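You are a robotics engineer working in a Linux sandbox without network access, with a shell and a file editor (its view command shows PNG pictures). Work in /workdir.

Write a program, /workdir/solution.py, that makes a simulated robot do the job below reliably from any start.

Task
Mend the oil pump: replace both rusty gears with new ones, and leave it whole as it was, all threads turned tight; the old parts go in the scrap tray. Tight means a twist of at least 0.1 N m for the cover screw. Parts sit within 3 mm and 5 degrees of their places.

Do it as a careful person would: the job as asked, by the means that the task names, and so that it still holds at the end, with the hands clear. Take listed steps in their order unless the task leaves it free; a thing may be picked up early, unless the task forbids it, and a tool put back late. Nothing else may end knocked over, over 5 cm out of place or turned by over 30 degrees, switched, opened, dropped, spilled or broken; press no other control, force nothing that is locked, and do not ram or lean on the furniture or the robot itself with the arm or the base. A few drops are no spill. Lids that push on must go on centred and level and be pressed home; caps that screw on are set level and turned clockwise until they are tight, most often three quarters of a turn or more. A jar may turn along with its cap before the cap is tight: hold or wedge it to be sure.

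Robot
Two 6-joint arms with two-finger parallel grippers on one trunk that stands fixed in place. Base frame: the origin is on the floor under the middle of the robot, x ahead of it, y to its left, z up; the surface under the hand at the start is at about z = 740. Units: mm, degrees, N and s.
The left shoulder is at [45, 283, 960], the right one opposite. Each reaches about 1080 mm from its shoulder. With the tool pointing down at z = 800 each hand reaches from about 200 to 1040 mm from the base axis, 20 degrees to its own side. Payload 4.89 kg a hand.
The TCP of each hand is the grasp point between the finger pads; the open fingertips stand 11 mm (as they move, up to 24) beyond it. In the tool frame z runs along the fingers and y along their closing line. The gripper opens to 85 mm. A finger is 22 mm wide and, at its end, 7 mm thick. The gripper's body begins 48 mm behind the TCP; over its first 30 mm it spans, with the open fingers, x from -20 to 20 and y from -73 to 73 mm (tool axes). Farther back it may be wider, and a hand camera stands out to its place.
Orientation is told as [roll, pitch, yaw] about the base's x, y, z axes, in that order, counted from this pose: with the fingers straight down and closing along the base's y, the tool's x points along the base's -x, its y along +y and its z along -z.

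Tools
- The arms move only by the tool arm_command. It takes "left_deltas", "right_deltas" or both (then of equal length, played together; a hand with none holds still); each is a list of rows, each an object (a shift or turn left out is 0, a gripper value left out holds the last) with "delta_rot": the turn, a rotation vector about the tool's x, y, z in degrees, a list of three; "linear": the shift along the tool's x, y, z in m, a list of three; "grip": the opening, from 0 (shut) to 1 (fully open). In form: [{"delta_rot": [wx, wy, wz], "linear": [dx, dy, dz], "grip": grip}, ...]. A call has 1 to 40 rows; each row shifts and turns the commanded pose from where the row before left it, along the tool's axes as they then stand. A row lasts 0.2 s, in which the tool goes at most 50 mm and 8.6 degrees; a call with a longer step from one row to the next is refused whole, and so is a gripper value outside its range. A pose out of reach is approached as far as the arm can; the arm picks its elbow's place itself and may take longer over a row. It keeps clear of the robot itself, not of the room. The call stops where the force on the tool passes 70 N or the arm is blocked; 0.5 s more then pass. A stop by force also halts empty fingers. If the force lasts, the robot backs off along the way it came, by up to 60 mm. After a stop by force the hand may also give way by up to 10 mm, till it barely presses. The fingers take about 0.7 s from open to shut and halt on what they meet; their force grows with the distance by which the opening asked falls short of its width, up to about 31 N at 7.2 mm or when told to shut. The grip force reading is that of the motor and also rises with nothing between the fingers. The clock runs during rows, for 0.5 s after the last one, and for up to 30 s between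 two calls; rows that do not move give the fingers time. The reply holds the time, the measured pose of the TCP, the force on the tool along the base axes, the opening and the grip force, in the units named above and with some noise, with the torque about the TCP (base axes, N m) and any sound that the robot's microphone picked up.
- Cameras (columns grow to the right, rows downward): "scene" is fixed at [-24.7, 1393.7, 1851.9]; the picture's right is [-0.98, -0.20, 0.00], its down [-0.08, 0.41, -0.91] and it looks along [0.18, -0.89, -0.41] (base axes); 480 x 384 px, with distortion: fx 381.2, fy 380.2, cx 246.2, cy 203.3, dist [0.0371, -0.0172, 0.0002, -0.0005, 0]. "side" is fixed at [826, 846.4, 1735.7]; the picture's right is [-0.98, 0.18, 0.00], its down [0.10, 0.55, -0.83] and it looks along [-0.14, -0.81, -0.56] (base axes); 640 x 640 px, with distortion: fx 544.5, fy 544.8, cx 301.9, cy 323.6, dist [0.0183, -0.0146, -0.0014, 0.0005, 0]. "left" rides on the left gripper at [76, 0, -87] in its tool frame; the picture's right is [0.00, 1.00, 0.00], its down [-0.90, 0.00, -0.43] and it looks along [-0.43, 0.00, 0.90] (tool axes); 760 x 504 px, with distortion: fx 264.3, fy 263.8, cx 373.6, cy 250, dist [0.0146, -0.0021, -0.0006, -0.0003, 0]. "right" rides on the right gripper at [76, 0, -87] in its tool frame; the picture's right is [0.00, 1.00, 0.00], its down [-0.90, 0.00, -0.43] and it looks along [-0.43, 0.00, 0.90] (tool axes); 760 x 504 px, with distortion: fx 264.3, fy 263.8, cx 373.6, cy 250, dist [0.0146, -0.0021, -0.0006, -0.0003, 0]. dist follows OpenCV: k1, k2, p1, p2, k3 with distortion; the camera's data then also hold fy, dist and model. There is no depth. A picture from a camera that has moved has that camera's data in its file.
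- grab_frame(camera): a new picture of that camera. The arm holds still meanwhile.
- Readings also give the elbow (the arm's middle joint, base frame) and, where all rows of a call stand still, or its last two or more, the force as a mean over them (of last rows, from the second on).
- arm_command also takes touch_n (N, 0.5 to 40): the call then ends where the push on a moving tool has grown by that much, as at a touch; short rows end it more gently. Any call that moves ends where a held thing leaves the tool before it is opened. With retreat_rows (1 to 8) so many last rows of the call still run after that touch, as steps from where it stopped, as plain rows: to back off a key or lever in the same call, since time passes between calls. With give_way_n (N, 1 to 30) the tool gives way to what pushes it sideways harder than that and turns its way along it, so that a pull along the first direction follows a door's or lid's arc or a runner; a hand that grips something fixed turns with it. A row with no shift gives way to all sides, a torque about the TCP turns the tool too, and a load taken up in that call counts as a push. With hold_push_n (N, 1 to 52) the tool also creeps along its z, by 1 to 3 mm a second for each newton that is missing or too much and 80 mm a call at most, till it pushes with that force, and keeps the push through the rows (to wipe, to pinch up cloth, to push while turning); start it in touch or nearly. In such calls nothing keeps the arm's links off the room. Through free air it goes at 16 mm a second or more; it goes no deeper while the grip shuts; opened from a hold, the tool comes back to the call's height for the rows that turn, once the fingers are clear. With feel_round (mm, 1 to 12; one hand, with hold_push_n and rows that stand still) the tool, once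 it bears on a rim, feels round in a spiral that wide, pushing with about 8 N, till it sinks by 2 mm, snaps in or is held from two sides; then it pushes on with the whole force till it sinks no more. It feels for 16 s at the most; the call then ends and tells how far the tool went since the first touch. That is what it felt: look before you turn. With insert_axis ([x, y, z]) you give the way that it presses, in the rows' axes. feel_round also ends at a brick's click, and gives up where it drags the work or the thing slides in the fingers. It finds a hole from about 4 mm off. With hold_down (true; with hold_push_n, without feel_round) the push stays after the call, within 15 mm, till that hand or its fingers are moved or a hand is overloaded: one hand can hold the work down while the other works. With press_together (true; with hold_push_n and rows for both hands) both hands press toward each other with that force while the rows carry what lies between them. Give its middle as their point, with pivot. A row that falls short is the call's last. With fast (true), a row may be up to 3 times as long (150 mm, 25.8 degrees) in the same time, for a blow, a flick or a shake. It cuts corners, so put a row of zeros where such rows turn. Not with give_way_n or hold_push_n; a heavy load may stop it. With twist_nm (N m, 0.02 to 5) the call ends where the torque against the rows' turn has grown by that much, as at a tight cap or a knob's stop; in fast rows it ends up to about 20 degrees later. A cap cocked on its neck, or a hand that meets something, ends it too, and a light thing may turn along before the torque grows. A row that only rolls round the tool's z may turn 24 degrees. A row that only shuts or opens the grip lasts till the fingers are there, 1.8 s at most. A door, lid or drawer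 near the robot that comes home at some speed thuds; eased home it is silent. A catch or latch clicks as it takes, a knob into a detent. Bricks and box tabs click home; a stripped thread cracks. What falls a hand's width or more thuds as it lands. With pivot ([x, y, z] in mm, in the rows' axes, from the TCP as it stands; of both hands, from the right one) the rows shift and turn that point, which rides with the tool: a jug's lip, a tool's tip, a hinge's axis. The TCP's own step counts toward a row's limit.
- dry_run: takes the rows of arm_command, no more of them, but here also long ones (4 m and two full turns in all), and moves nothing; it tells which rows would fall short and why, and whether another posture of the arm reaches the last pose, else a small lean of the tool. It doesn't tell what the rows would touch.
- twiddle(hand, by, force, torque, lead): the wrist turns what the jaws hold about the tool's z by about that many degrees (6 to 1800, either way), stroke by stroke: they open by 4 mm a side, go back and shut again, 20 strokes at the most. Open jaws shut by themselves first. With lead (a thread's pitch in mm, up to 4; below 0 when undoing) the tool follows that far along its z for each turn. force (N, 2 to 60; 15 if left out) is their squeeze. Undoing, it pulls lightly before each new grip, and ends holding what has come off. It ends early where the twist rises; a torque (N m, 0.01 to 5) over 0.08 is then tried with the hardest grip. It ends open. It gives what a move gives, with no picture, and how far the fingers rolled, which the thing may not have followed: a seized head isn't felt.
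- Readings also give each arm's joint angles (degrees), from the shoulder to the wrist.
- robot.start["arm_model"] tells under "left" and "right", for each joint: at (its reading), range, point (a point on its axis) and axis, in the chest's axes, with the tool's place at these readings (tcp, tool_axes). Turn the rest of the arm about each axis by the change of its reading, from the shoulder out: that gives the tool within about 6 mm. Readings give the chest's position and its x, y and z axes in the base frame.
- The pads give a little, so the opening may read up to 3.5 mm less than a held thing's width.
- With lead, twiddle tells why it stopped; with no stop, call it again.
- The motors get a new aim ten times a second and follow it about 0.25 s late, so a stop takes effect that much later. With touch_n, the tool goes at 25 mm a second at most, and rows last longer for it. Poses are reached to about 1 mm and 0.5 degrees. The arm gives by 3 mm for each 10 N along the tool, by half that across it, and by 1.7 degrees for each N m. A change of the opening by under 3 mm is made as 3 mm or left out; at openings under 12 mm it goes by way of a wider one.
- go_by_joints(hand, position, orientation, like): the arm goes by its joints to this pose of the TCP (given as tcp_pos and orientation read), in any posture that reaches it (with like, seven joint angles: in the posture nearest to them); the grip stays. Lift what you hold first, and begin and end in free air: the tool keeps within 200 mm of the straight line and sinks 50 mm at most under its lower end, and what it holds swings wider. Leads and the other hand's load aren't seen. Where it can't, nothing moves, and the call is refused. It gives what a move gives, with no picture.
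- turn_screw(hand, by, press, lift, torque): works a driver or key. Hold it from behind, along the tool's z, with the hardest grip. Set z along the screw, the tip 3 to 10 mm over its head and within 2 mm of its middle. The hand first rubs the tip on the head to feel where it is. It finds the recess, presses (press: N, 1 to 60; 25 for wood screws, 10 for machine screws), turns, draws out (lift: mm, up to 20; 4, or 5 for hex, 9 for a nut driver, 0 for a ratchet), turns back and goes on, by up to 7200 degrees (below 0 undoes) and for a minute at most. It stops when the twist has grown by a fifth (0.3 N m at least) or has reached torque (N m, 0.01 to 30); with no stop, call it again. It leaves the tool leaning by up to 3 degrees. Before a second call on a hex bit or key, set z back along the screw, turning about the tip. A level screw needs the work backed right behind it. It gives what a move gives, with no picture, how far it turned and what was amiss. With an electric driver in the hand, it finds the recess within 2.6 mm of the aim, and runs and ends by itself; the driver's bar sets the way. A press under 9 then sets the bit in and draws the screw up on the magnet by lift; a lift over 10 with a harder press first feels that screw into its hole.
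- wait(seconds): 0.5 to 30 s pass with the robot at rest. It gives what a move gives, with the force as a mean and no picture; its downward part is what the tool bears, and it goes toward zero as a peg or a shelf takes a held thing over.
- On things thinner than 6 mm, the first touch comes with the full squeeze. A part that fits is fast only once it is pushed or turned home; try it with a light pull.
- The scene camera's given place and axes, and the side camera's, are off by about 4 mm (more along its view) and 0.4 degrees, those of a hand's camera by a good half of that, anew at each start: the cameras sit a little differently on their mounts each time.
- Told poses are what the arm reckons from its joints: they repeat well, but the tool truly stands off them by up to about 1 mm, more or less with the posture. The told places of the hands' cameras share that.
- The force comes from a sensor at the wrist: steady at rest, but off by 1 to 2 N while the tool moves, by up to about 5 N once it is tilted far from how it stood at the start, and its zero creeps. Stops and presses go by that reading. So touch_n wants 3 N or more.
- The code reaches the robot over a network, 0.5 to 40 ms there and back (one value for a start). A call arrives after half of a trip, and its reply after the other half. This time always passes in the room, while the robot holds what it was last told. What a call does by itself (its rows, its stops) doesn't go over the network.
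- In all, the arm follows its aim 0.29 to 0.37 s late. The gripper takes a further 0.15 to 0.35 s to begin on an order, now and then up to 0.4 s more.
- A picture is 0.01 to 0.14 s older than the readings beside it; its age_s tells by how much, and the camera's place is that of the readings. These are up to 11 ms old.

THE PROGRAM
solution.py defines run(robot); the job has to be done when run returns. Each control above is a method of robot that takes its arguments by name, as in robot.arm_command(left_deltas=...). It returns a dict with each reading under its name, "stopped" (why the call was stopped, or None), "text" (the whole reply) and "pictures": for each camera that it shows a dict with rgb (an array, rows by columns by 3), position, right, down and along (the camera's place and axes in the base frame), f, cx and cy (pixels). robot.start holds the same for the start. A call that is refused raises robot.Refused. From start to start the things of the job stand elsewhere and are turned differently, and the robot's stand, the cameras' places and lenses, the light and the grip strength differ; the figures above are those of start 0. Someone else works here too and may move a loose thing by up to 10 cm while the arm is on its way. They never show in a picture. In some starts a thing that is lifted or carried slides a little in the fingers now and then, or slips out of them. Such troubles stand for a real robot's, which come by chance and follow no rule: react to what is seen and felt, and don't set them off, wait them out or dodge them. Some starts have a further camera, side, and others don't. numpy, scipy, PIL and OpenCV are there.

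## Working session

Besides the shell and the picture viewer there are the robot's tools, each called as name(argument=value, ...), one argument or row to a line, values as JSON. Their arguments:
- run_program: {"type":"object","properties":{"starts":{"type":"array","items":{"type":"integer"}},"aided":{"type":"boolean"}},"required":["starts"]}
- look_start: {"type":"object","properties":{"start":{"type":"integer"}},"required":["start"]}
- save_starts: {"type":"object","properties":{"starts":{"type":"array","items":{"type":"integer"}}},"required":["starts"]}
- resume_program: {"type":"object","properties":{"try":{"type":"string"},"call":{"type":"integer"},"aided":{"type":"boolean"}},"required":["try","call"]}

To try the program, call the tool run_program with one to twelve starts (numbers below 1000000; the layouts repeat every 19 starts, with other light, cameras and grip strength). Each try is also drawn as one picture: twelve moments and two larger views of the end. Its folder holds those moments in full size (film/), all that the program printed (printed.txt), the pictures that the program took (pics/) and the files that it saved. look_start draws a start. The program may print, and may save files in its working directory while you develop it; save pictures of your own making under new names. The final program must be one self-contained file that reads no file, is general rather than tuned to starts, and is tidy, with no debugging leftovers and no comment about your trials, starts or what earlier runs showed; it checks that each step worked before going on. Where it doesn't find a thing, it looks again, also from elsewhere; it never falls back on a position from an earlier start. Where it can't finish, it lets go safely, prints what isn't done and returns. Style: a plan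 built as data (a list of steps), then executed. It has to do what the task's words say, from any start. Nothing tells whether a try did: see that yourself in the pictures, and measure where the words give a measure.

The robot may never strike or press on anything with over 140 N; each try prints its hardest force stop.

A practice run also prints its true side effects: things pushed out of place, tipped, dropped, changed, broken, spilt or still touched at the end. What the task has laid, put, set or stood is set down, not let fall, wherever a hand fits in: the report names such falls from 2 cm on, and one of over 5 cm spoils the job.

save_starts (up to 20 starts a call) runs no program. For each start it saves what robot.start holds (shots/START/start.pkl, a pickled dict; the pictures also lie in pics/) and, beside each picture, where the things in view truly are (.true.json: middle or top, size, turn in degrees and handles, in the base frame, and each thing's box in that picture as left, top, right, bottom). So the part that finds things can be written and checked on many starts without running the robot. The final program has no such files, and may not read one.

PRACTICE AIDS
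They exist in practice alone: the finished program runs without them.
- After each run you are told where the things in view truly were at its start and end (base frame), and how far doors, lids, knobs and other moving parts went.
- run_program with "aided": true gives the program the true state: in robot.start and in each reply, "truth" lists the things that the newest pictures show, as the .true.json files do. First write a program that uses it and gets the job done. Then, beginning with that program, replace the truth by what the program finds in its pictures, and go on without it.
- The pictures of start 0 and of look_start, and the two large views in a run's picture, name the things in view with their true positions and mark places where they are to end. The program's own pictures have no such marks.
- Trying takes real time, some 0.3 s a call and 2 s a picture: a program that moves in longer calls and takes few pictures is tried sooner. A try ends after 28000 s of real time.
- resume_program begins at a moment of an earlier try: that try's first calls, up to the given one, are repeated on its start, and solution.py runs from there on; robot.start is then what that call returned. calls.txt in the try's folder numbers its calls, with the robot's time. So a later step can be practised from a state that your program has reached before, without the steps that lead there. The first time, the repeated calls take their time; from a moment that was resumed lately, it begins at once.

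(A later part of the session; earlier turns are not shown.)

```bash
cd /workdir && ls && ls src dev runs && cat src/a_core.py
```

```text
dev
pics
runs
shots
solution.py
src
start0
dev:
base.py
e1.py
e10.py
e11.py
e12.py
e13.py
e14.py
e15.py
e2.py
e3.py
e4.py
e5.py
e6.py
e7.py
e8.py
e9.py
h.py
lib.py
mont.py
s1.py
vis.py

runs:
002_start0
003_start0
004_start0
005_start0
006_start0
007_start0
008_start0
009_start0
010_start0
011_start0
012_start0
013_start0
014_start0
015_start0
016_start0
017_start19
017_start20
017_start21
017_start25
017_start33
017_start36

src:
a_core.py
b_vision.py
"""Mend the oil pump: cover off, rusty gears to the scrap tray, new gears in, cover on, screws tight.

The left hand does the work. The right hand turns the screwdriver round for it and
holds it in between. The loosened screws stay in their holes in the cover.
Units are mm, degrees, N and N m; places are in the base frame unless said otherwise.
"""
import cv2
import numpy as np
from scipy import ndimage
from scipy.optimize import least_squares
from scipy.spatial.transform import Rotation

# ------------------------------------------------------------------ geometry

UP = np.array([0., 0., 1.])
TOOL_DOWN = np.diag([-1., 1., -1.])


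class Trouble(Exception):
    """A step that did not work."""


def heading(angle):
    return np.array([np.cos(np.radians(angle)), np.sin(np.radians(angle)), 0.])


def bearing(vector):
    return np.degrees(np.arctan2(vector[1], vector[0]))


def wrap(angle, period=360.):
    return (angle + period / 2) % period - period / 2


def unit(vector):
    return vector / max(np.linalg.norm(vector), 1e-9)


def at(point, z):
    return np.array([point[0], point[1], z], float)


def apart(a, b):
    """Distance seen from above."""
    return np.hypot(a[0] - b[0], a[1] - b[1])


def turn(rotvec):
    return Rotation.from_rotvec(np.asarray(rotvec, float), degrees=True).as_matrix()


def attitude(yaw, lean=(0., 0., 0.)):
    """Tool axes: fingers down, turned by yaw, then tipped by the level rotation vector lean."""
    return turn(lean) @ turn(yaw * UP) @ TOOL_DOWN


def yaw_and_lean(axes):
    pivot = np.cross(-UP, axes[:, 2])
    lean = unit(pivot) * np.degrees(np.arctan2(np.linalg.norm(pivot), -axes[2, 2]))
    return bearing(-turn(-lean) @ axes[:, 0]), lean


def axes_from(z, x):
    return np.column_stack([x, np.cross(z, x), z])


# ---------------------------------------------------------------------- arms

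class Arms:
    """Both arms and the newest readings."""

    def __init__(self, robot):
        self.robot, self.reading = robot, robot.start
        self.left, self.right = Arm(self, "left"), Arm(self, "right")


class Arm:
    STEP, TURN, ROLL, ROWS = 45., 8.3, 23.9, 40          # per row, and rows per call
    GIVE = np.array([.15, .15, .3])                      # mm per N along the tool's axes
    WRIST, LINK, OFFSET, SPAN = 242., 100., 134., 807.   # the arm's build, and its easy stretch

    def __init__(self, arms, hand):
        self.arms, self.hand = arms, hand
        self.zero = np.zeros(3)
        self.side = 1. if hand == "left" else -1.
        start = arms.robot.start
        self.shoulder = np.add(start["arm_model"][hand]["point"][0], start["chest position"])

    def read(self, name):
        return np.array(self.arms.reading[f"{self.hand}_{name}"], float)

    @property
    def place(self):
        return self.read("tcp_pos")

    @property
    def axes(self):
        return Rotation.from_euler("xyz", self.read("orientation"), degrees=True).as_matrix() @ TOOL_DOWN

    @property
    def width(self):
        return float(self.read("width"))

    @property
    def force(self):
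        return self.read("ft_force") - self.zero

    def tare(self):
        self.zero = self.read("ft_force")

    def point(self, offset):
        """Where a point that rides with the tool is now."""
        return self.place + self.axes @ offset

    def plane(self, place, axes):
        """The wrist, from the shoulder, and the heading of the arm's upright plane."""
        wrist = place - self.WRIST * axes[:, 2] - self.shoulder
        aside = np.degrees(np.arcsin(min(1., self.OFFSET / np.hypot(*wrist[:2]))))
        return wrist, bearing(wrist) + self.side * aside

    def reaches(self, place, axes, span=SPAN):
        wrist, angle = self.plane(place, axes)
        forearm_end = wrist - self.LINK * unit(np.cross(axes[:, 2], heading(angle + 90)))
        return np.hypot(forearm_end @ heading(angle), forearm_end[2]) <= span

    def lean_to_reach(self, point, offset, yaw, span=SPAN):
        """Tool axes, as upright as can be, that bring a point of the tool to a place."""
        across = heading(bearing(point - self.shoulder) - 90)
        for angle in np.arange(0., 60., .5):
            axes = attitude(yaw, angle * across)
            if self.reaches(point - axes @ offset, axes, span):
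                return axes
        raise Trouble("a thing is out of reach")

    def rows(self, waypoints, offset, loaded):
        """Rows through waypoints (place, axes[, mm per row]) of a tool point; None is a pause."""
        place, axes = self.place, self.axes
        if loaded:
            place = place - axes @ (self.GIVE * (axes.T @ self.force))
        yaw, lean = yaw_and_lean(axes)
        joints = self.read("joint angles")
        yaw += 360. * np.round((joints[6] - joints[0] - yaw) / 360.)
        rows = []

        def segment(goal, goal_yaw, goal_lean, step):
            nonlocal place, axes, yaw, lean
            start, tip = place + axes @ offset, np.linalg.norm(goal_lean - lean)
            shift = np.linalg.norm(goal - start)
            rolls = tip < 1e-6 and shift < 3.
            swing = np.hypot(goal_yaw - yaw, tip)
            count = int(np.ceil(max(shift / step + np.radians(swing) * np.linalg.norm(offset[:2] if rolls else offset) / 200.,
                                    swing / (self.ROLL if rolls else self.TURN), 1.)))
            for share in np.arange(1, count + 1) / count:
                new_axes = attitude(yaw + share * (goal_yaw - yaw), lean + share * (goal_lean - lean))
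                new_place = start + share * (goal - start) - new_axes @ offset
                spin = Rotation.from_matrix(axes.T @ new_axes).as_rotvec(degrees=True)
                rows.append({"linear": (axes.T @ (new_place - place) / 1000.).tolist(),
                             "delta_rot": np.round(spin, 5).tolist()})
                place, axes = new_place, new_axes
            yaw, lean = goal_yaw, goal_lean

        for waypoint in waypoints:
            if waypoint is None:
                rows.append({})
                continue
            goal, goal_axes = np.asarray(waypoint[0], float), waypoint[1]
            goal_yaw, goal_lean = yaw_and_lean(goal_axes)
            middle = self.plane(goal - goal_axes @ offset, goal_axes)[1]
            goal_yaw = middle + wrap(goal_yaw - middle)
            if abs(goal_yaw - yaw) > 50. and np.linalg.norm(goal - place - axes @ offset) >= 3.:
                segment(place + axes @ offset, goal_yaw, lean, self.STEP)
            segment(goal, goal_yaw, goal_lean, waypoint[2] if len(waypoint) > 2 else self.STEP)
        return rows

    def send(self, rows, **options):
        for first in range(0, len(rows), self.ROWS):
            self.arms.reading = self.arms.robot.arm_command(
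                **{f"{self.hand}_deltas": rows[first:first + self.ROWS]}, **options)
            if self.arms.reading["stopped"]:
                break
        return self.arms.reading["stopped"]

    def move(self, *waypoints, offset=np.zeros(3), opening=None, loaded=False, **options):
        """Go through the waypoints; gives the reason if the robot stopped on the way."""
        rows = self.rows(waypoints, offset, loaded)
        if opening is not None:
            rows[0]["grip"] = opening / 85.
        return self.send(rows, **options)

    def settle(self, point, axes, offset=np.zeros(3), within=.4):
        """Take out what the last move left over."""
        for _ in range(2):
            if np.linalg.norm(self.point(offset) - point) <= within:
                break
            self.move((point, axes), offset=offset)

    def grip(self, opening):
        self.send([{"grip": opening / 85.}])
        return self.width
```

```bash
cd /workdir && cat src/b_vision.py && cat dev/lib.py && cat dev/s1.py
```

```text
# --------------------------------------------------------------------- parts
# Shapes are given in each part's own frame. The pump's x axis points at its single screw.

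TABLE = 740.
PUMP_FACE, COVER_PLATE, COVER_RIDGE = 798., 8., 24.
SCREWS = np.array([[-40., -23., 0.], [-40., 23., 0.], [40., 0., 0.]])
SCREW_TOP, THREAD = 810., 6.
BORES = np.array([[-19.2, 0., 0.], [11.4, 0., 0.]])
GEAR_FACE, GEAR_TEETH, GEAR_STUB, GEAR_PITCH = 42., 21., 14., 36.
DRIVER_AXIS, DRIVER_GRIP, DRIVER_TIP = 17., -26., 48.
TRAY_RIM, TRAY_FLOOR, TRAY_SIZE = 30., 4., (110., 150.)


def place_of(pose, local):
    """Base-frame place of points given in the frame of a part with pose (place, angle)."""
    return pose[0] + np.asarray(local, float) @ turn(pose[1] * UP).T


def outline_of(polygon, step=1.):
    """Evenly spread points and outward normals of an anticlockwise polygon."""
    closed = np.vstack([polygon, polygon[:1]])
    length = np.r_[0., np.cumsum(np.linalg.norm(np.diff(closed, axis=0), axis=1))]
    marks = np.arange(0., length[-1], step)
    points = np.column_stack([np.interp(marks, length, closed[:, i]) for i in (0, 1)] + [0. * marks])
    normals = np.cross(np.roll(points, -1, 0) - np.roll(points, 1, 0), UP)
    return points, normals / np.linalg.norm(normals, axis=1, keepdims=True)


def cover_shape():
    discs = [(-40., -23., 9.), (-40., 23., 9.), (40., 0., 9.), (11.4, 0., 26.5)]
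    rim = [[x, y] + r * heading(a)[:2] for x, y, r in discs for a in range(0, 360, 6)]
    return cv2.convexHull(np.float32(rim))[:, 0].astype(float)


def gear_shape():
    flank = [(11.3, 12.), (13., 10.8), (15., 8.3), (16.8, 4.9), (18., 1.7)]
    tooth = [(r, -a) for r, a in flank] + flank[::-1]
    return np.array([r * heading(a + GEAR_PITCH * k)[:2] for k in range(10) for r, a in tooth])


COVER_SHAPE, GEAR_SHAPE = cover_shape(), gear_shape()
COVER_OUTLINE, GEAR_OUTLINE = outline_of(COVER_SHAPE), outline_of(GEAR_SHAPE, .6)


def depth_in(shape, x, y):
    """How far points lie inside a convex polygon; below zero outside."""
    edges = np.roll(shape, -1, 0) - shape
    edges /= np.linalg.norm(edges, axis=1, keepdims=True)
    return np.min([e[0] * (y - p[1]) - e[1] * (x - p[0]) for p, e in zip(shape, edges)], axis=0)


def mean_over(region):
    return region / region.sum()


# -------------------------------------------------------------------- vision

class View:
    """A picture of the left hand's camera, with the camera's corrected place."""

    def __init__(self, picture, tool_place, tool_axes, opening, mount, white):
        self.picture, self.tool, self.opening = picture, (tool_place, tool_axes), opening
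        self.correct(mount)
        self.balance(white)

    def correct(self, mount):
        told = np.column_stack([self.picture[k] for k in ("right", "down", "along")])
        self.place, self.axes = self.picture["position"] + told @ mount[:3], told @ turn(mount[3:])

    def balance(self, white):
        """Colour maps, with the cover's colour as white."""
        self.rgb = cv2.GaussianBlur(np.float32(self.picture["rgb"]), (0, 0), .5)
        self.grey = self.rgb.mean(2) / white.mean()
        self.steel = self.rgb[..., 0] / white[0]
        r, g, b = np.moveaxis(np.log(cv2.GaussianBlur(self.rgb, (0, 0), .7) / np.float32(white) + .04), 2, 0)
        self.blue = np.clip((b - r - .05) / .1, 0, 1)
        self.red = np.clip((r - g - .22) / .1, 0, 1)
        self.yellow = np.clip((g - b - 1.2 * abs(r - g) - .08) / .12, 0, 1)
        self.black = (1 - self.blue) * np.clip((.2 - r + b) / .1, 0, 1) * np.clip((.7 - self.grey) / .15, 0, 1)

    def pixel(self, points):
        camera = self.picture
        seen = (points - self.place) @ self.axes
        depth = np.maximum(seen[..., 2], 1.)
        x, y = seen[..., 0] / depth, seen[..., 1] / depth
        k1, k2, p1, p2, k3 = camera.get("dist", np.zeros(5))
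        square = x * x + y * y
        near = np.minimum(square, 4.)
        gain = 1 + near * (k1 + near * (k2 + near * k3))
        return np.stack([camera["f"] * (x * gain + 2 * p1 * x * y + p2 * (near + 2 * x * x)) + camera["cx"],
                         camera.get("fy", camera["f"]) * (y * gain + 2 * p2 * x * y + p1 * (near + 2 * y * y))
                         + camera["cy"]], -1)

    def shows(self, points):
        """Whether points are in the picture and not behind the hand's own gripper."""
        pixel = self.pixel(points)
        clear = np.all((pixel > 1) & (pixel < np.subtract(self.grey.shape[::-1], 2)), -1)
        eye, goal = (self.place - self.tool[0]) @ self.tool[1], (points - self.tool[0]) @ self.tool[1]
        for x in (12., 0., -12.):
            share = (eye[0] - x) / np.maximum(eye[0] - goal[..., 0], 1e-3)
            y, z = (eye[i] + share * (goal[..., i] - eye[i]) for i in (1, 2))
            beside = abs(y) - self.opening / 2
            finger = (z < 25.) & (beside > -1.5) & (beside < 16. + 1.1 * (25. - z))
            clear &= ~((share < 1.) & (finger | (z < -34.)))
        return clear

    def sample(self, image, points):
        pixel = np.float32(self.pixel(points))
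        return cv2.remap(image, pixel[..., 0], pixel[..., 1], cv2.INTER_LINEAR, borderMode=cv2.BORDER_REPLICATE)


def level_grid(centre, radius, step):
    """A square of points on the level plane through centre."""
    marks = step * np.arange(-int(radius / step), int(radius / step) + 1)
    x, y = np.meshgrid(marks, marks)
    return centre + np.stack([x, y, 0. * x], -1)


def correlate(image, kernel):
    return cv2.filter2D(np.float32(image), -1, np.float32(kernel), borderType=cv2.BORDER_CONSTANT)


def search(view, scorer, size, centre, radius, angles, step):
    """The best (score, pose) of a part near centre. scorer(sample) gives a function that
    scores every place of the grid, given the part's own coordinates round it."""
    grid = level_grid(centre, radius + size, step)
    shown = view.shows(grid)
    score_at = scorer(lambda image: view.sample(image, grid) * shown)
    around, best = level_grid(np.zeros(3), size, step), (-np.inf, None)
    near = np.linalg.norm(grid - centre, axis=-1) <= radius
    for angle in angles:
        own = around @ turn(angle * UP)
        scores = np.where(near, score_at(own[..., 0], own[..., 1]), -np.inf)
        index = np.unravel_index(scores.argmax(), scores.shape)
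        if scores[index] > best[0]:
            best = (scores[index], (grid[index], angle))
    return best


def find(view, scorer, size, centre, radius):
    """A coarse search at all angles, then a fine one."""
    score, pose = search(view, scorer, size, centre, radius, np.arange(-180., 180., 8.), 2.)
    return search(view, scorer, size, pose[0], 5., pose[1] + np.arange(-7., 7.5), .6)


def find_pump(view, centre, radius):
    """The shut pump: a bright cover with three black screw heads, on darker ground."""
    def scorer(sample):
        grey, shown = sample(view.grey), sample(np.ones_like(view.grey))

        def score(x, y):
            depth = depth_in(COVER_SHAPE, x, y)
            to_screw = [np.hypot(x - s[0], y - s[1]) for s in SCREWS]
            plate = correlate(grey, mean_over((depth > 2.) & (np.min(to_screw, 0) > 7.)))
            heads = np.max([correlate(grey, mean_over(d < 4.)) for d in to_screw], 0)
            band = mean_over((depth < -2.) & (depth > -10.))
            whole = correlate(shown, band) > .9
            return whole * (plate - np.maximum(heads, .8 * correlate(grey, band))) / (plate + .3)
        return score
    return find(view, scorer, 66., at(centre, SCREW_TOP - 3.), radius)


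def find_cover(view, centre, radius):
    """The cover as it lies on the bench."""
    def scorer(sample):
        bright = sample(np.clip((view.grey - .45) / .25, 0, 1) * (1 - view.blue))
        blue = sample(view.blue)

        def score(x, y):
            depth = depth_in(COVER_SHAPE, x, y)
            to_screw = np.min([np.hypot(x - s[0], y - s[1]) for s in SCREWS], 0)
            return (correlate(bright, mean_over((depth > 0.) & (to_screw > 9.)) - .3 * mean_over(to_screw < 4.))
                    * correlate(blue, mean_over((depth < 0.) & (depth > -10.))))
        return score
    return find(view, scorer, 66., at(centre, TABLE + COVER_PLATE), radius)


def find_driver(view, centre, radius):
    """The lying screwdriver: yellow cap, black handle, yellow collar. Its x axis points at the tip."""
    def scorer(sample):
        yellow, black = sample(view.yellow), sample(view.black)

        def score(x, y):
            half = np.interp(x, [-49., -46., -41., -22., -7., 7.], [0., 11., 17., 17., 13., 13.], left=-1, right=-1)
            body = abs(y) < half
            cap, collar, handle = body & (x < -41.), body & (x > -7.), body & (x >= -41.) & (x <= -7.)
            around = ~body & (x > -56.) & (x < 14.) & (abs(y) < 24.)
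            shaft = (x > 7.) & (x < DRIVER_TIP) & (abs(y) < 2.5)
            in_yellow = .15 * mean_over(cap) + .45 * mean_over(collar) - .4 * mean_over(handle) - .4 * mean_over(around)
            in_black = .3 * mean_over(handle) + .1 * mean_over(shaft) - .2 * mean_over(around & ~shaft)
            return correlate(yellow, in_yellow) + correlate(black, in_black)
        return score
    return find(view, scorer, 62., at(centre, TABLE + DRIVER_AXIS), radius)


def find_tray(view, centre, radius):
    def scorer(sample):
        red = sample(view.red)

        def score(x, y):
            depth = np.minimum(TRAY_SIZE[0] / 2 - abs(x), TRAY_SIZE[1] / 2 - abs(y))
            return correlate(red, mean_over((depth > 0.) & (depth < 20.)) - mean_over((depth < 0.) & (depth > -12.)))
        return score
    return find(view, scorer, 108., at(centre, TABLE + TRAY_RIM), radius)


def star_map(view, grid, step):
    """For each place of the grid, how much it looks like a ten-toothed wheel; the angle gives the teeth."""
    shown = view.shows(grid)
    image = view.sample(view.steel, grid)
    around = level_grid(np.zeros(3), 19., step)
    radius, angle = np.hypot(around[..., 0], around[..., 1]), np.arctan2(around[..., 1], around[..., 0])
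    ring = mean_over(np.clip(3.5 - abs(radius - 14.5), 0., 1.5))
    wave = correlate(image, ring * np.cos(10 * angle)) + 1j * correlate(image, ring * np.sin(10 * angle))
    spread = correlate(image ** 2, ring) - correlate(image, ring) ** 2
    return wave * np.sqrt(2 / (np.maximum(spread, 0.) + .002)) * (correlate(shown, ring) > .8)


def find_gears(views, centre, radius, step=1.):
    """(score, pose) of the gears that stand with their faces at centre's height, the best first."""
    grid = level_grid(centre, radius + 20., step)
    waves = np.array([star_map(view, grid, step) for view in views])
    wave = np.take_along_axis(waves, abs(waves).argmax(0)[None], 0)[0]
    scores = abs(wave) * (np.linalg.norm(grid - centre, axis=-1) <= radius)
    peaks = np.argwhere((scores == ndimage.maximum_filter(scores, int(30 / step))) & (scores > .3))
    found = [(scores[i, j], (grid[i, j], np.degrees(np.angle(wave[i, j])) / 10)) for i, j in peaks]
    return sorted(found, key=lambda gear: -gear[0])


def fit_outline(view, image, outline, pose, reaches=(2.5, 1.5, 1.), usable=None):
    """Pull a bright part's level outline on to the picture's edges; gives the pose and the share that fits."""
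    place, angle = np.array(pose[0]), pose[1]
    for reach in reaches:
        points, normals = place_of((place, angle), outline[0]), outline[1] @ turn(angle * UP).T
        marks = np.arange(-reach - .6, reach + .61, .1)
        across = points[:, None] + marks[:, None] * normals[:, None]
        fall = -ndimage.gaussian_filter1d(view.sample(image, across), 3., axis=1, order=1)[:, 6:-6]
        found, strength = marks[6:-6][fall.argmax(1)], fall.max(1)
        keep = view.shows(across[:, ::6]).all(1) & (True if usable is None else usable(points))
        if keep.sum() < 20:
            return pose, 0.
        weight = np.clip(strength / max(np.median(strength[keep]), 1e-4), 0., 1.) * keep
        arm = points - place
        system = np.column_stack([normals[:, :2], np.cross(arm, normals)[:, 2]])
        change = np.zeros(3)
        for scale in (reach, reach / 2, .4, .3, .3):
            trust = weight / (1 + ((found - system @ change) / scale) ** 2)
            change = np.linalg.lstsq(system * trust[:, None], found * trust, rcond=None)[0]
        place, angle = place + at(change, 0.), angle + np.degrees(change[2])
    return (place, angle), np.mean((abs(found - system @ change) < .5)[keep] & (weight[keep] > .25))


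def dark_spot(view, point, radius, reach):
    """The middle of a round dark spot near point, on point's level plane, or None."""
    step = .25
    grid = level_grid(point, reach + radius + 4., step)
    grey = view.sample(view.grey, grid)
    around = np.linalg.norm(level_grid(np.zeros(3), radius + 3., step), axis=-1)
    contrast = correlate(grey, mean_over((around > radius + .5) & (around < radius + 3.)) - mean_over(around < radius))
    contrast[np.linalg.norm(grid - point, axis=-1) > reach] = -1.
    middle = grid[np.unravel_index(contrast.argmax(), contrast.shape)]
    for _ in range(3):
        distance = np.linalg.norm(grid - middle, axis=-1)
        dark, light = np.median(grey[distance < radius]), np.median(grey[abs(distance - radius - 2.) < 1.])
        if dark > .6 * light or not view.shows(grid[distance < radius + 2.]).all():
            return None
        weight = np.clip(.5 + 3. * ((dark + light) / 2 - grey) / (light - dark), 0., 1.) * (distance < radius + 2.)
        middle = np.tensordot(mean_over(weight), grid, 2)
    return middle


def calibrate(views, pump):
    """From pictures of the three screw heads, all round: the camera's error on its mount,
    the pump's pose and the scatter left, in pixels."""
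    mount, height = np.zeros(6), SCREW_TOP - 2.5
    unknown = np.r_[mount, pump[0][:2], height, pump[1]]
    for reach in (7., 2.):
        heads = place_of((unknown[6:9], unknown[9]), SCREWS)
        spots = [(view, i, dark_spot(view, heads[i], 5.3, reach)) for view in views for i in range(3)]
        spots = [(view, i, view.pixel(spot)) for view, i, spot in spots if spot is not None]
        if len(spots) < 2 * len(views):
            return np.zeros(6), pump, np.inf

        def misses(guess):
            for view in views:
                view.correct(guess[:6])
            heads = place_of((guess[6:9], guess[9]), SCREWS)
            return np.r_[np.ravel([view.pixel(heads[i]) - pixel for view, i, pixel in spots]) / .4,
                         guess[:6] / [2., 2., 4., .4, .4, .4], (guess[8] - height) / .5]
        unknown = least_squares(misses, unknown, loss="soft_l1", f_scale=1.5).x
        scatter = .4 * np.sqrt(np.mean(misses(unknown)[:-7] ** 2))
    return unknown[:6], (at(unknown[6:8], PUMP_FACE), unknown[9]), scatter

import sys,glob,json,time,types,pickle
import numpy as np, cv2
sys.path.insert(0,'/workdir/dev')
import vis
np.set_printoptions(precision=2,suppress=True,linewidth=200)
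S=types.ModuleType('S')
exec(''.join(open(f).read() for f in sorted(glob.glob('/workdir/src/[a-z]_*.py'))),S.__dict__)
CR=np.array([0,1,0.]); 
def tool_of(c):
    M=np.column_stack([c['right'],c['down'],c['along']])
    a=np.radians(25.5); Mt=np.array([[0,-np.cos(a),-np.sin(a)],[1,0,0],[0,-np.sin(a),np.cos(a)]])
    R=M@Mt.T; return c['position']-R@[75.7,0,-87.5],R
def view(f,opening=85,mount=np.zeros(6),white=np.array([170.,170,170])):
    c=vis.load(f); p,R=tool_of(c); return S.View(c,p,R,opening,mount,white)
import json, time
def truth(robot, r):
    return r.get('truth', [])
def run(robot):
    t0=time.time()
    A=Arms(robot); L=A.left; T={}
    def pic():
        r=robot.grab_frame(camera='left')
        for t in r['truth']:
            if 'centre' in t: T[t['name']+str(t['centre'])]=t
    CAM=np.array([76.,0,-87])
    def view(pt,h,yaw):
        off=np.array([76-0.14*h,0,-87+h]); R=L.lean_to_reach(pt,off,yaw)
        s=L.move((pt-R@off,R),None); pic(); print(A.reading['t'],L.place,L.read('orientation'),s)
    view(np.array([740,20,740.]),380,-45)
    o=np.array([t['centre'] for t in T.values() if t['name']=='pump cover'][0],float)
    ex,ey=heading(-135),heading(-45)
    for e in (130,-110,-330): view(at(o+e*ex-45*ey,740),260,-45)
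    L.move((at(o,930),attitude(-45)))
    for yaw,z in ((-135,870),(-45,870),(45,870),(135,870)):
        R=L.lean_to_reach(at(o,806),np.array([0,0,z-806.]),yaw)
        L.move((at(o,806),R),None,offset=np.array([0,0,z-806.])); pic(); print(A.reading['t'],L.place,L.read('orientation'))
    L.move((at(o+20*ex,930),attitude(45)))
    for t in list(T.values()):
        c=np.array(t['centre'],float)
        if apart(c,o)>400: continue
        if t['name'].startswith('stubby'):
            R=attitude(t['yaw']+180); g=c-26*heading(t['yaw'])
            L.move((at(g,900),R),(at(g,850),R),None,opening=60); pic()
            L.move((at(g,900),R))
    for t in list(T.values()):
        c=np.array(t['centre'],float)
        if apart(c,o)>400: continue
        if t['name']=='new gear':
            yaw=bearing(c-L.shoulder)+7+180+25
            for tilt in (30,35,40,45):
                R=attitude(yaw)@turn([0,tilt,0])
                if L.reaches(at(c,880)-15*R[:,2],R): break
            g=at(c,808)-8*heading(yaw+180)
            L.move((at(g,900)-20*R[:,2],R),(at(g,860),R),None,opening=40); pic(); print('gear',tilt,A.reading['t'],L.place-at(g,860),L.read('orientation'),L.read('joint angles'))
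            L.move((at(g,900)-20*R[:,2],R))
    json.dump(list(T.values()),open('truth.json','w'))
    print('real',time.time()-t0)
```

```bash
cd /workdir && cat dev/base.py dev/h.py dev/e5.py dev/e14.py dev/e15.py; cat /tmp/a.py
```

```text
import numpy as np, cv2, json, pickle, time
from scipy.spatial.transform import Rotation as Rot
np.set_printoptions(precision=2,suppress=True,linewidth=200)
R0 = np.diag([-1., 1., -1.])
UP=np.array([0,0,1.])
def ori2R(o): return Rot.from_euler('xyz', o, degrees=True).as_matrix() @ R0
def R2ori(R): return Rot.from_matrix(R @ R0.T).as_euler('xyz', degrees=True)
def rot(ax,deg): return Rot.from_rotvec(np.array(ax,float)/np.linalg.norm(ax)*deg,degrees=True).as_matrix()
def down(yaw): return rot(UP,yaw)@R0
def hd(a): return np.array([np.cos(np.radians(a)),np.sin(np.radians(a)),0])
def frame(z,x): return np.column_stack([x,np.cross(z,x),z])
class Arm:
    def __init__(s, robot, hand):
        s.r, s.h = robot, hand
        s.last = robot.start; s.sync()
    def pose(s):
        return np.array(s.last[s.h+'_tcp_pos']), ori2R(s.last[s.h+'_orientation'])
    def sync(s): s.p,s.R=s.pose()
    def rows(s, p1, Rb, step=45., rstep=8.4, grip=None):
        p0,Ra=s.p,s.R; p1=np.array(p1,float)
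        rv = Rot.from_matrix(Ra.T @ Rb).as_rotvec(degrees=True)
        n = max(1, int(np.ceil(max(np.linalg.norm(p1-p0)/step, np.linalg.norm(rv)/rstep))))
        out=[]
        for i in range(n):
            Ri = Ra @ Rot.from_rotvec(rv*i/n, degrees=True).as_matrix()
            row = dict(linear=(Ri.T @ (p1-p0)/n/1000).tolist(), delta_rot=(rv/n).tolist())
            if grip is not None: row['grip']=grip/85
            out.append(row)
        s.p,s.R=p1,Rb
        return out
    def cmd(s, rows, **kw):
        for i in range(0,len(rows),40):
            s.last = s.r.arm_command(**{s.h+'_deltas': rows[i:i+40]}, **kw)
            if s.last['stopped']: s.sync(); break
        return s.last
    def go(s, p, R=None, step=45., grip=None, fine=False, **kw):
        R=s.R if R is None else R
        s.cmd(s.rows(p,R,step=step,grip=grip), **kw)
        if fine and not s.last['stopped']:
            q,Q=s.pose()
            if np.linalg.norm(q-s.p)>0.6 or Rot.from_matrix(Q.T@s.R).magnitude()>0.007:
                s.sync(); s.cmd(s.rows(p,R))
        s.show('go %s'%np.round(p,1))
        return s.last
    def show(s,tag=''):
        l=s.last;h=s.h
        print(h[0],tag,'| t',l['t'],l[h+'_tcp_pos'],l[h+'_orientation'],'F',l[h+'_ft_force'],'T',l[h+'_ft_torque'],'w',l[h+'_width'],l[h+'_finger_force'],(l['stopped'] or '')[:70])
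    def grip(s,w):
        s.cmd([dict(grip=w/85.)]); s.show('grip %s'%w); return s.last
    def pic(s,cam=None):
        return s.r.grab_frame(camera=cam or s.h)
    def do(s,name,**kw):
        s.last=getattr(s.r,name)(hand=s.h,**kw); s.sync(); s.show(name)
        print('   ',[l for l in s.last['text'].split('\n') if not l.startswith(('left','right','chest','t:'))])
def tr(r,name):
    return [(t['centre'],t['yaw'],t['tilt']) for t in r.get('truth',[]) if name in t['name'] and 'centre' in t]
TIP=np.array([1.5,1.4,72.3])
def st(L,tag,A):
    p,R=L.pose(); l=L.last
    s=[t for t in tr(l,'cover screw') if np.hypot(t[0][0]-A[0],t[0][1]-A[1])<5]
    print(tag,'t',l['t'],'tip',p+R@TIP-A,l['left_orientation'],'F',l['left_ft_force'],'Tz',l['left_ft_torque'][2],'w',l['left_width'],[(q[0][2],q[1],q[2]) for q in s],tr(l,'driver'),(l['stopped'] or '')[:50])
def roll(L,deg,dz=0,n=None):
    n=n or int(np.ceil(abs(deg)/23.95)); rows=[]
    for i in range(n):
        R1=L.R@rot([0,0,1],deg/n); p1=L.p+L.R@TIP-R1@TIP+L.R[:,2]*dz/n
        rows.append(dict(delta_rot=[0,0,deg/n],linear=(L.R.T@(p1-L.p)/1000).tolist())); L.p,L.R=p1,R1
    return rows
def fsync(L,F0):
    p,R=L.pose(); f=R.T@(np.array(L.last['left_ft_force'])-F0)
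    L.p=p-R@(f*[.15,.15,.3]); L.R=R
def run(robot):
    L=Arm(robot,'left'); Rr=Arm(robot,'right'); t0=time.time()
    pump=np.array([796,33,0.]); ex,ey=hd(-135),hd(-45)
    c=np.array([869,266,756.5]); u=hd(-140)
    g=c-26*u+[0,0,9]
    L.go(g+[0,0,70],down(40),grip=55,fine=True); L.pic()
    L.go(g,step=30); L.grip(0); L.pic()
    L.go(g+[0,0,150]); 
    Tt=rot([0,1,0],20); a,b,d=Tt@ey,Tt@-ex,Tt@-UP
    S=pump+130*ex-110*ey+[0,0,980]     # point of the handle's axis
    L.go(S-9*a,frame(a,d),fine=True); print(L.last['left_joint angles'],tr(L.pic(),'driver'))
    G=S+(26+23)*d-13*b
    Rr.go(G-70*b,frame(b,d),grip=25,fine=True); print(Rr.last['right_joint angles']); Rr.pic(); Rr.pic('side')
    Rr.go(G,step=30,fine=True); Rr.pic(); Rr.grip(0); Rr.pic(); L.pic()
    L.grip(50); print(tr(Rr.pic('side'),'driver'))
    L.go(S+2*d,frame(d,-a),fine=True); print(tr(L.pic(),'driver'))
    L.grip(0); L.pic(); Rr.pic(); Rr.grip(25); Rr.pic(); L.pic()
    Rr.go(G-80*b); Rr.pic(); Rr.pic('side')
    print(time.time()-t0)
    L.go([808,77,950],down(-45))
    L.go([808,77,810+71.5+7],fine=True); print(tr(L.pic(),'driver'))
    L.do('turn_screw',by=-1000,press=10); print(tr(L.pic(),'screw'))
    print(time.time()-t0)
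TIP=np.array([1.5,1.4,72.3])
def st(L,tag,A):
    p,R=L.pose(); l=L.last
    s=[t for t in tr(l,'cover screw') if np.hypot(t[0][0]-A[0],t[0][1]-A[1])<5]
    print(tag,'t',l['t'],'tip',p+R@TIP-A,l['left_orientation'],'F',l['left_ft_force'],'Tz',l['left_ft_torque'][2],'w',l['left_width'],[(q[0][2],q[1],q[2]) for q in s],tr(l,'driver'),(l['stopped'] or '')[:50])
def roll(L,deg,dz=0,n=None):
    n=n or int(np.ceil(abs(deg)/23.95)); rows=[]
    for i in range(n):
        R1=L.R@rot([0,0,1],deg/n); p1=L.p+L.R@TIP-R1@TIP+L.R[:,2]*dz/n
        rows.append(dict(delta_rot=[0,0,deg/n],linear=(L.R.T@(p1-L.p)/1000).tolist())); L.p,L.R=p1,R1
    return rows
def fsync(L,F0):
    p,R=L.pose(); f=R.T@(np.array(L.last['left_ft_force'])-F0)
    L.p=p-R@(f*[.15,.15,.3]); L.R=R
def run(robot):
    global TIP
    L=Arm(robot,'left'); Rr=Arm(robot,'right'); t0=time.time()
    L.pic()
    A=np.array([767.35,4.3,810]); A0=A.copy(); F0=np.array([-1,1,.4])
    x=np.array([*A[:2],*TIP[:2]]); P=np.eye(4)*1.0
    def upd(tag):
        nonlocal x,P
        p,R=L.pose(); F=np.array(L.last['left_ft_force'])-F0
        y=(p+R[:,2]*TIP[2]+0.1*F)[:2]; H=np.hstack([np.eye(2),-R[:2,:2]])
        P=P+np.eye(4)*0.1**2
        K=P@H.T@np.linalg.inv(H@P@H.T+np.eye(2)*0.4**2); inn=y-H@x; x=x+K@inn; P=P-K@H@P
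        st(L,tag,A0); print('      inn',inn,'x',x)
        A[:2]=x[:2]; TIP[:2]=x[2:]
        return (p+R@TIP-A)[2]
    z=upd('init')
    for k in range(4):
        fsync(L,F0)
        rows=L.rows(A+[0,0,z+6]-L.R@TIP,L.R)+[{}]
        rows+=roll(L,273)
        R1=down(-135)@rot([0,0,1],3)
        rows+=L.rows(A+[0,0,z+1]-R1@TIP,R1)
        rows+=L.rows(A+[0,0,z-2.2]-L.R@TIP,L.R,step=5)
        rows+=roll(L,-47,-0.13)
        L.cmd(rows,twist_nm=0.15); z=upd('a%d'%k)
        if L.last['stopped']: return
        fsync(L,F0)
        rows=L.rows(A+[0,0,z-2.2]-(L.R@rot([0,0,1],-8))@TIP,L.R@rot([0,0,1],-8))+roll(L,-218,-.62)
        L.cmd(rows,twist_nm=0.15); z=upd('b%d'%k)
        if L.last['stopped']: return
    L.sync(); L.go(L.p+[0,0,40]); L.pic()
    L.cmd(roll(L,180)); L.sync()
    pump=np.array([796,33,0.]); ex,ey=hd(-135),hd(-45)
    Tt=rot([0,1,0],20); a,b,d=Tt@ey,Tt@-ex,Tt@-UP
    S=pump+130*ex-110*ey+[0,0,980]
    G=S+49*d-13*b
    L.go(L.p+[0,0,40])
    L.go(S+2*d,frame(d,-a),fine=True)
    Rr.go(G,frame(b,d),step=30,fine=True); Rr.grip(0); L.grip(50)
    L.go(L.p-45*d); Rr.go(G-150*b-100*a)
    c=np.array([795.7,32.6,0])-2*ex
    L.go(c+[0,0,870],down(45),fine=True); L.pic()
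    L.go(c+[0,0,831],step=20,fine=True); L.grip(0); L.pic()
    for z in (834,838,842,848,860,880):
        L.go(c+[0,0,z],touch_n=15); print(tr(L.last,'cover'))
        if L.last['stopped']: return
    L.pic(); L.pic('side'); L.pic('right')
    spot=pump-216*ex-113*ey
    L.go(spot+[0,0,880]); L.go(spot+[0,0,790]); print(tr(L.pic(),'cover'))
    L.go(spot+[0,0,765],touch_n=5); print(tr(L.pic(),'cover')); L.grip(50); print(tr(L.pic(),'cover'))
    L.go(L.p+[0,0,110]); L.pic()
    L.go(c-40*ex+[0,0,850]); print(L.pic()['truth'])
    L.go(c-70*ex+[0,0,850]); L.pic()
    print(time.time()-t0)
def run(robot):
    L=Arm(robot,'left'); t0=time.time()
    ex,ey=hd(-135),hd(-45); o=np.array([795.5,32.6,0])
    g=o-19.2*ex; R=down(45)
    L.pic()
    L.go(g+[0,0,850],R,grip=26,fine=True); L.go(g+[0,0,823],step=15,fine=True); L.grip(0); L.pic()
    L.go(g+[0,0,856],touch_n=10); print(tr(L.last,'rusty')); L.pic()
    def attempt(dx,dy,a):
        q=g+dx*ex+dy*ey; Ra=down(45+a)
        L.sync(); L.go(g+[0,0,857]+[3,0,0],Ra); L.go(q+[0,0,855],Ra,fine=True); p0=L.pose()[0]
        L.cmd(L.rows(q+[0,0,823],Ra),touch_n=6); p=L.pose()[0]
        print('TRY',dx,dy,a,'from',np.round([(p0-g)@ex,(p0-g)@ey],1),'z',p[2],'F',L.last['left_ft_force'],tr(L.last,'rusty'))
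        L.sync(); L.go([*p[:2],856])
    for a in [(0,0,0),(0,.7,0),(0,1.4,0),(0,2.2,0),(-.8,0,0),(-1.6,0,0),(1.2,0,0),(0,0,5),(0,0,10),(0,0,18)]: attempt(*a)
    L.pic()
    print(time.time()-t0)
import sys; sys.path.insert(0,'dev')
from lib import *
for d in sorted(glob.glob('runs/017_*')):
    T=json.load(open(d+'/truth.json')); fs=sorted(glob.glob(d+'/pics/*_left.png'))
    g=lambda n:[t for t in T if t['name'].startswith(n)]
    err=lambda r,t,per=360:'%.2f %s %.1f'%(r[0],(r[1][0]-t['centre'])[:2],S.wrap(r[1][1]-t['yaw'],per))
    v=view(fs[1]); t0=time.time()
    r=S.find_pump(v,np.array([780,0,0.]),250); print(d,'pump',err(r,g('pump')[0]),'%.1fs'%(time.time()-t0))
    pump=r[1]
    white=np.median(v.sample(v.rgb,S.place_of(pump,S.level_grid(np.zeros(3),14,2))).reshape(-1,3),0)
    vs=[view(f,white=white) for f in fs[5:9]]+[view(fs[3],white=white)]
    t0=time.time(); mount,pump,sc=S.calibrate(vs,pump); print('  white',white,'mount',mount,'pump',pump[0][:2]-g('pump')[0]['centre'][:2],'%.2f'%pump[1],'scatter %.2f'%sc,'%.1fs'%(time.time()-t0))
    V=[view(f,mount=mount,white=white) for f in fs[1:5]]
    t0=time.time()
    c=S.place_of(pump,[-70,0,0])
    print('  driver',[err(S.find_driver(v,c,380),g('stubby')[0]) for v in V[:3]],err(S.find_driver(view(fs[9],60,mount,white),g('stubby')[0]['centre'],60),g('stubby')[0]),'%.1fs'%(time.time()-t0))
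    print('  tray',[err(S.find_tray(v,c,380),g('scrap')[0],180) for v in V[:2]])
    gs=[t for t in g('new gear')]
    for k,vv in [('all',V)]+[(i,[v]) for i,v in enumerate(V)]:
        G=S.find_gears(vv,S.at(c,782),380)
        print('  gears',k,[err(r,min(gs,key=lambda t:S.apart(t['centre'],r[1][0])),36) for r in G[:4]])
    for f,t in zip(fs[10:],gs):
        v=view(f,40,mount,white); G=S.find_gears([v],S.at(t['centre'],782),30,.5)
        p,q=S.fit_outline(v,v.steel,S.GEAR_OUTLINE,G[0][1]); print('  close',err(G[0],t,36),'fit',err((q,p),t,36))
```

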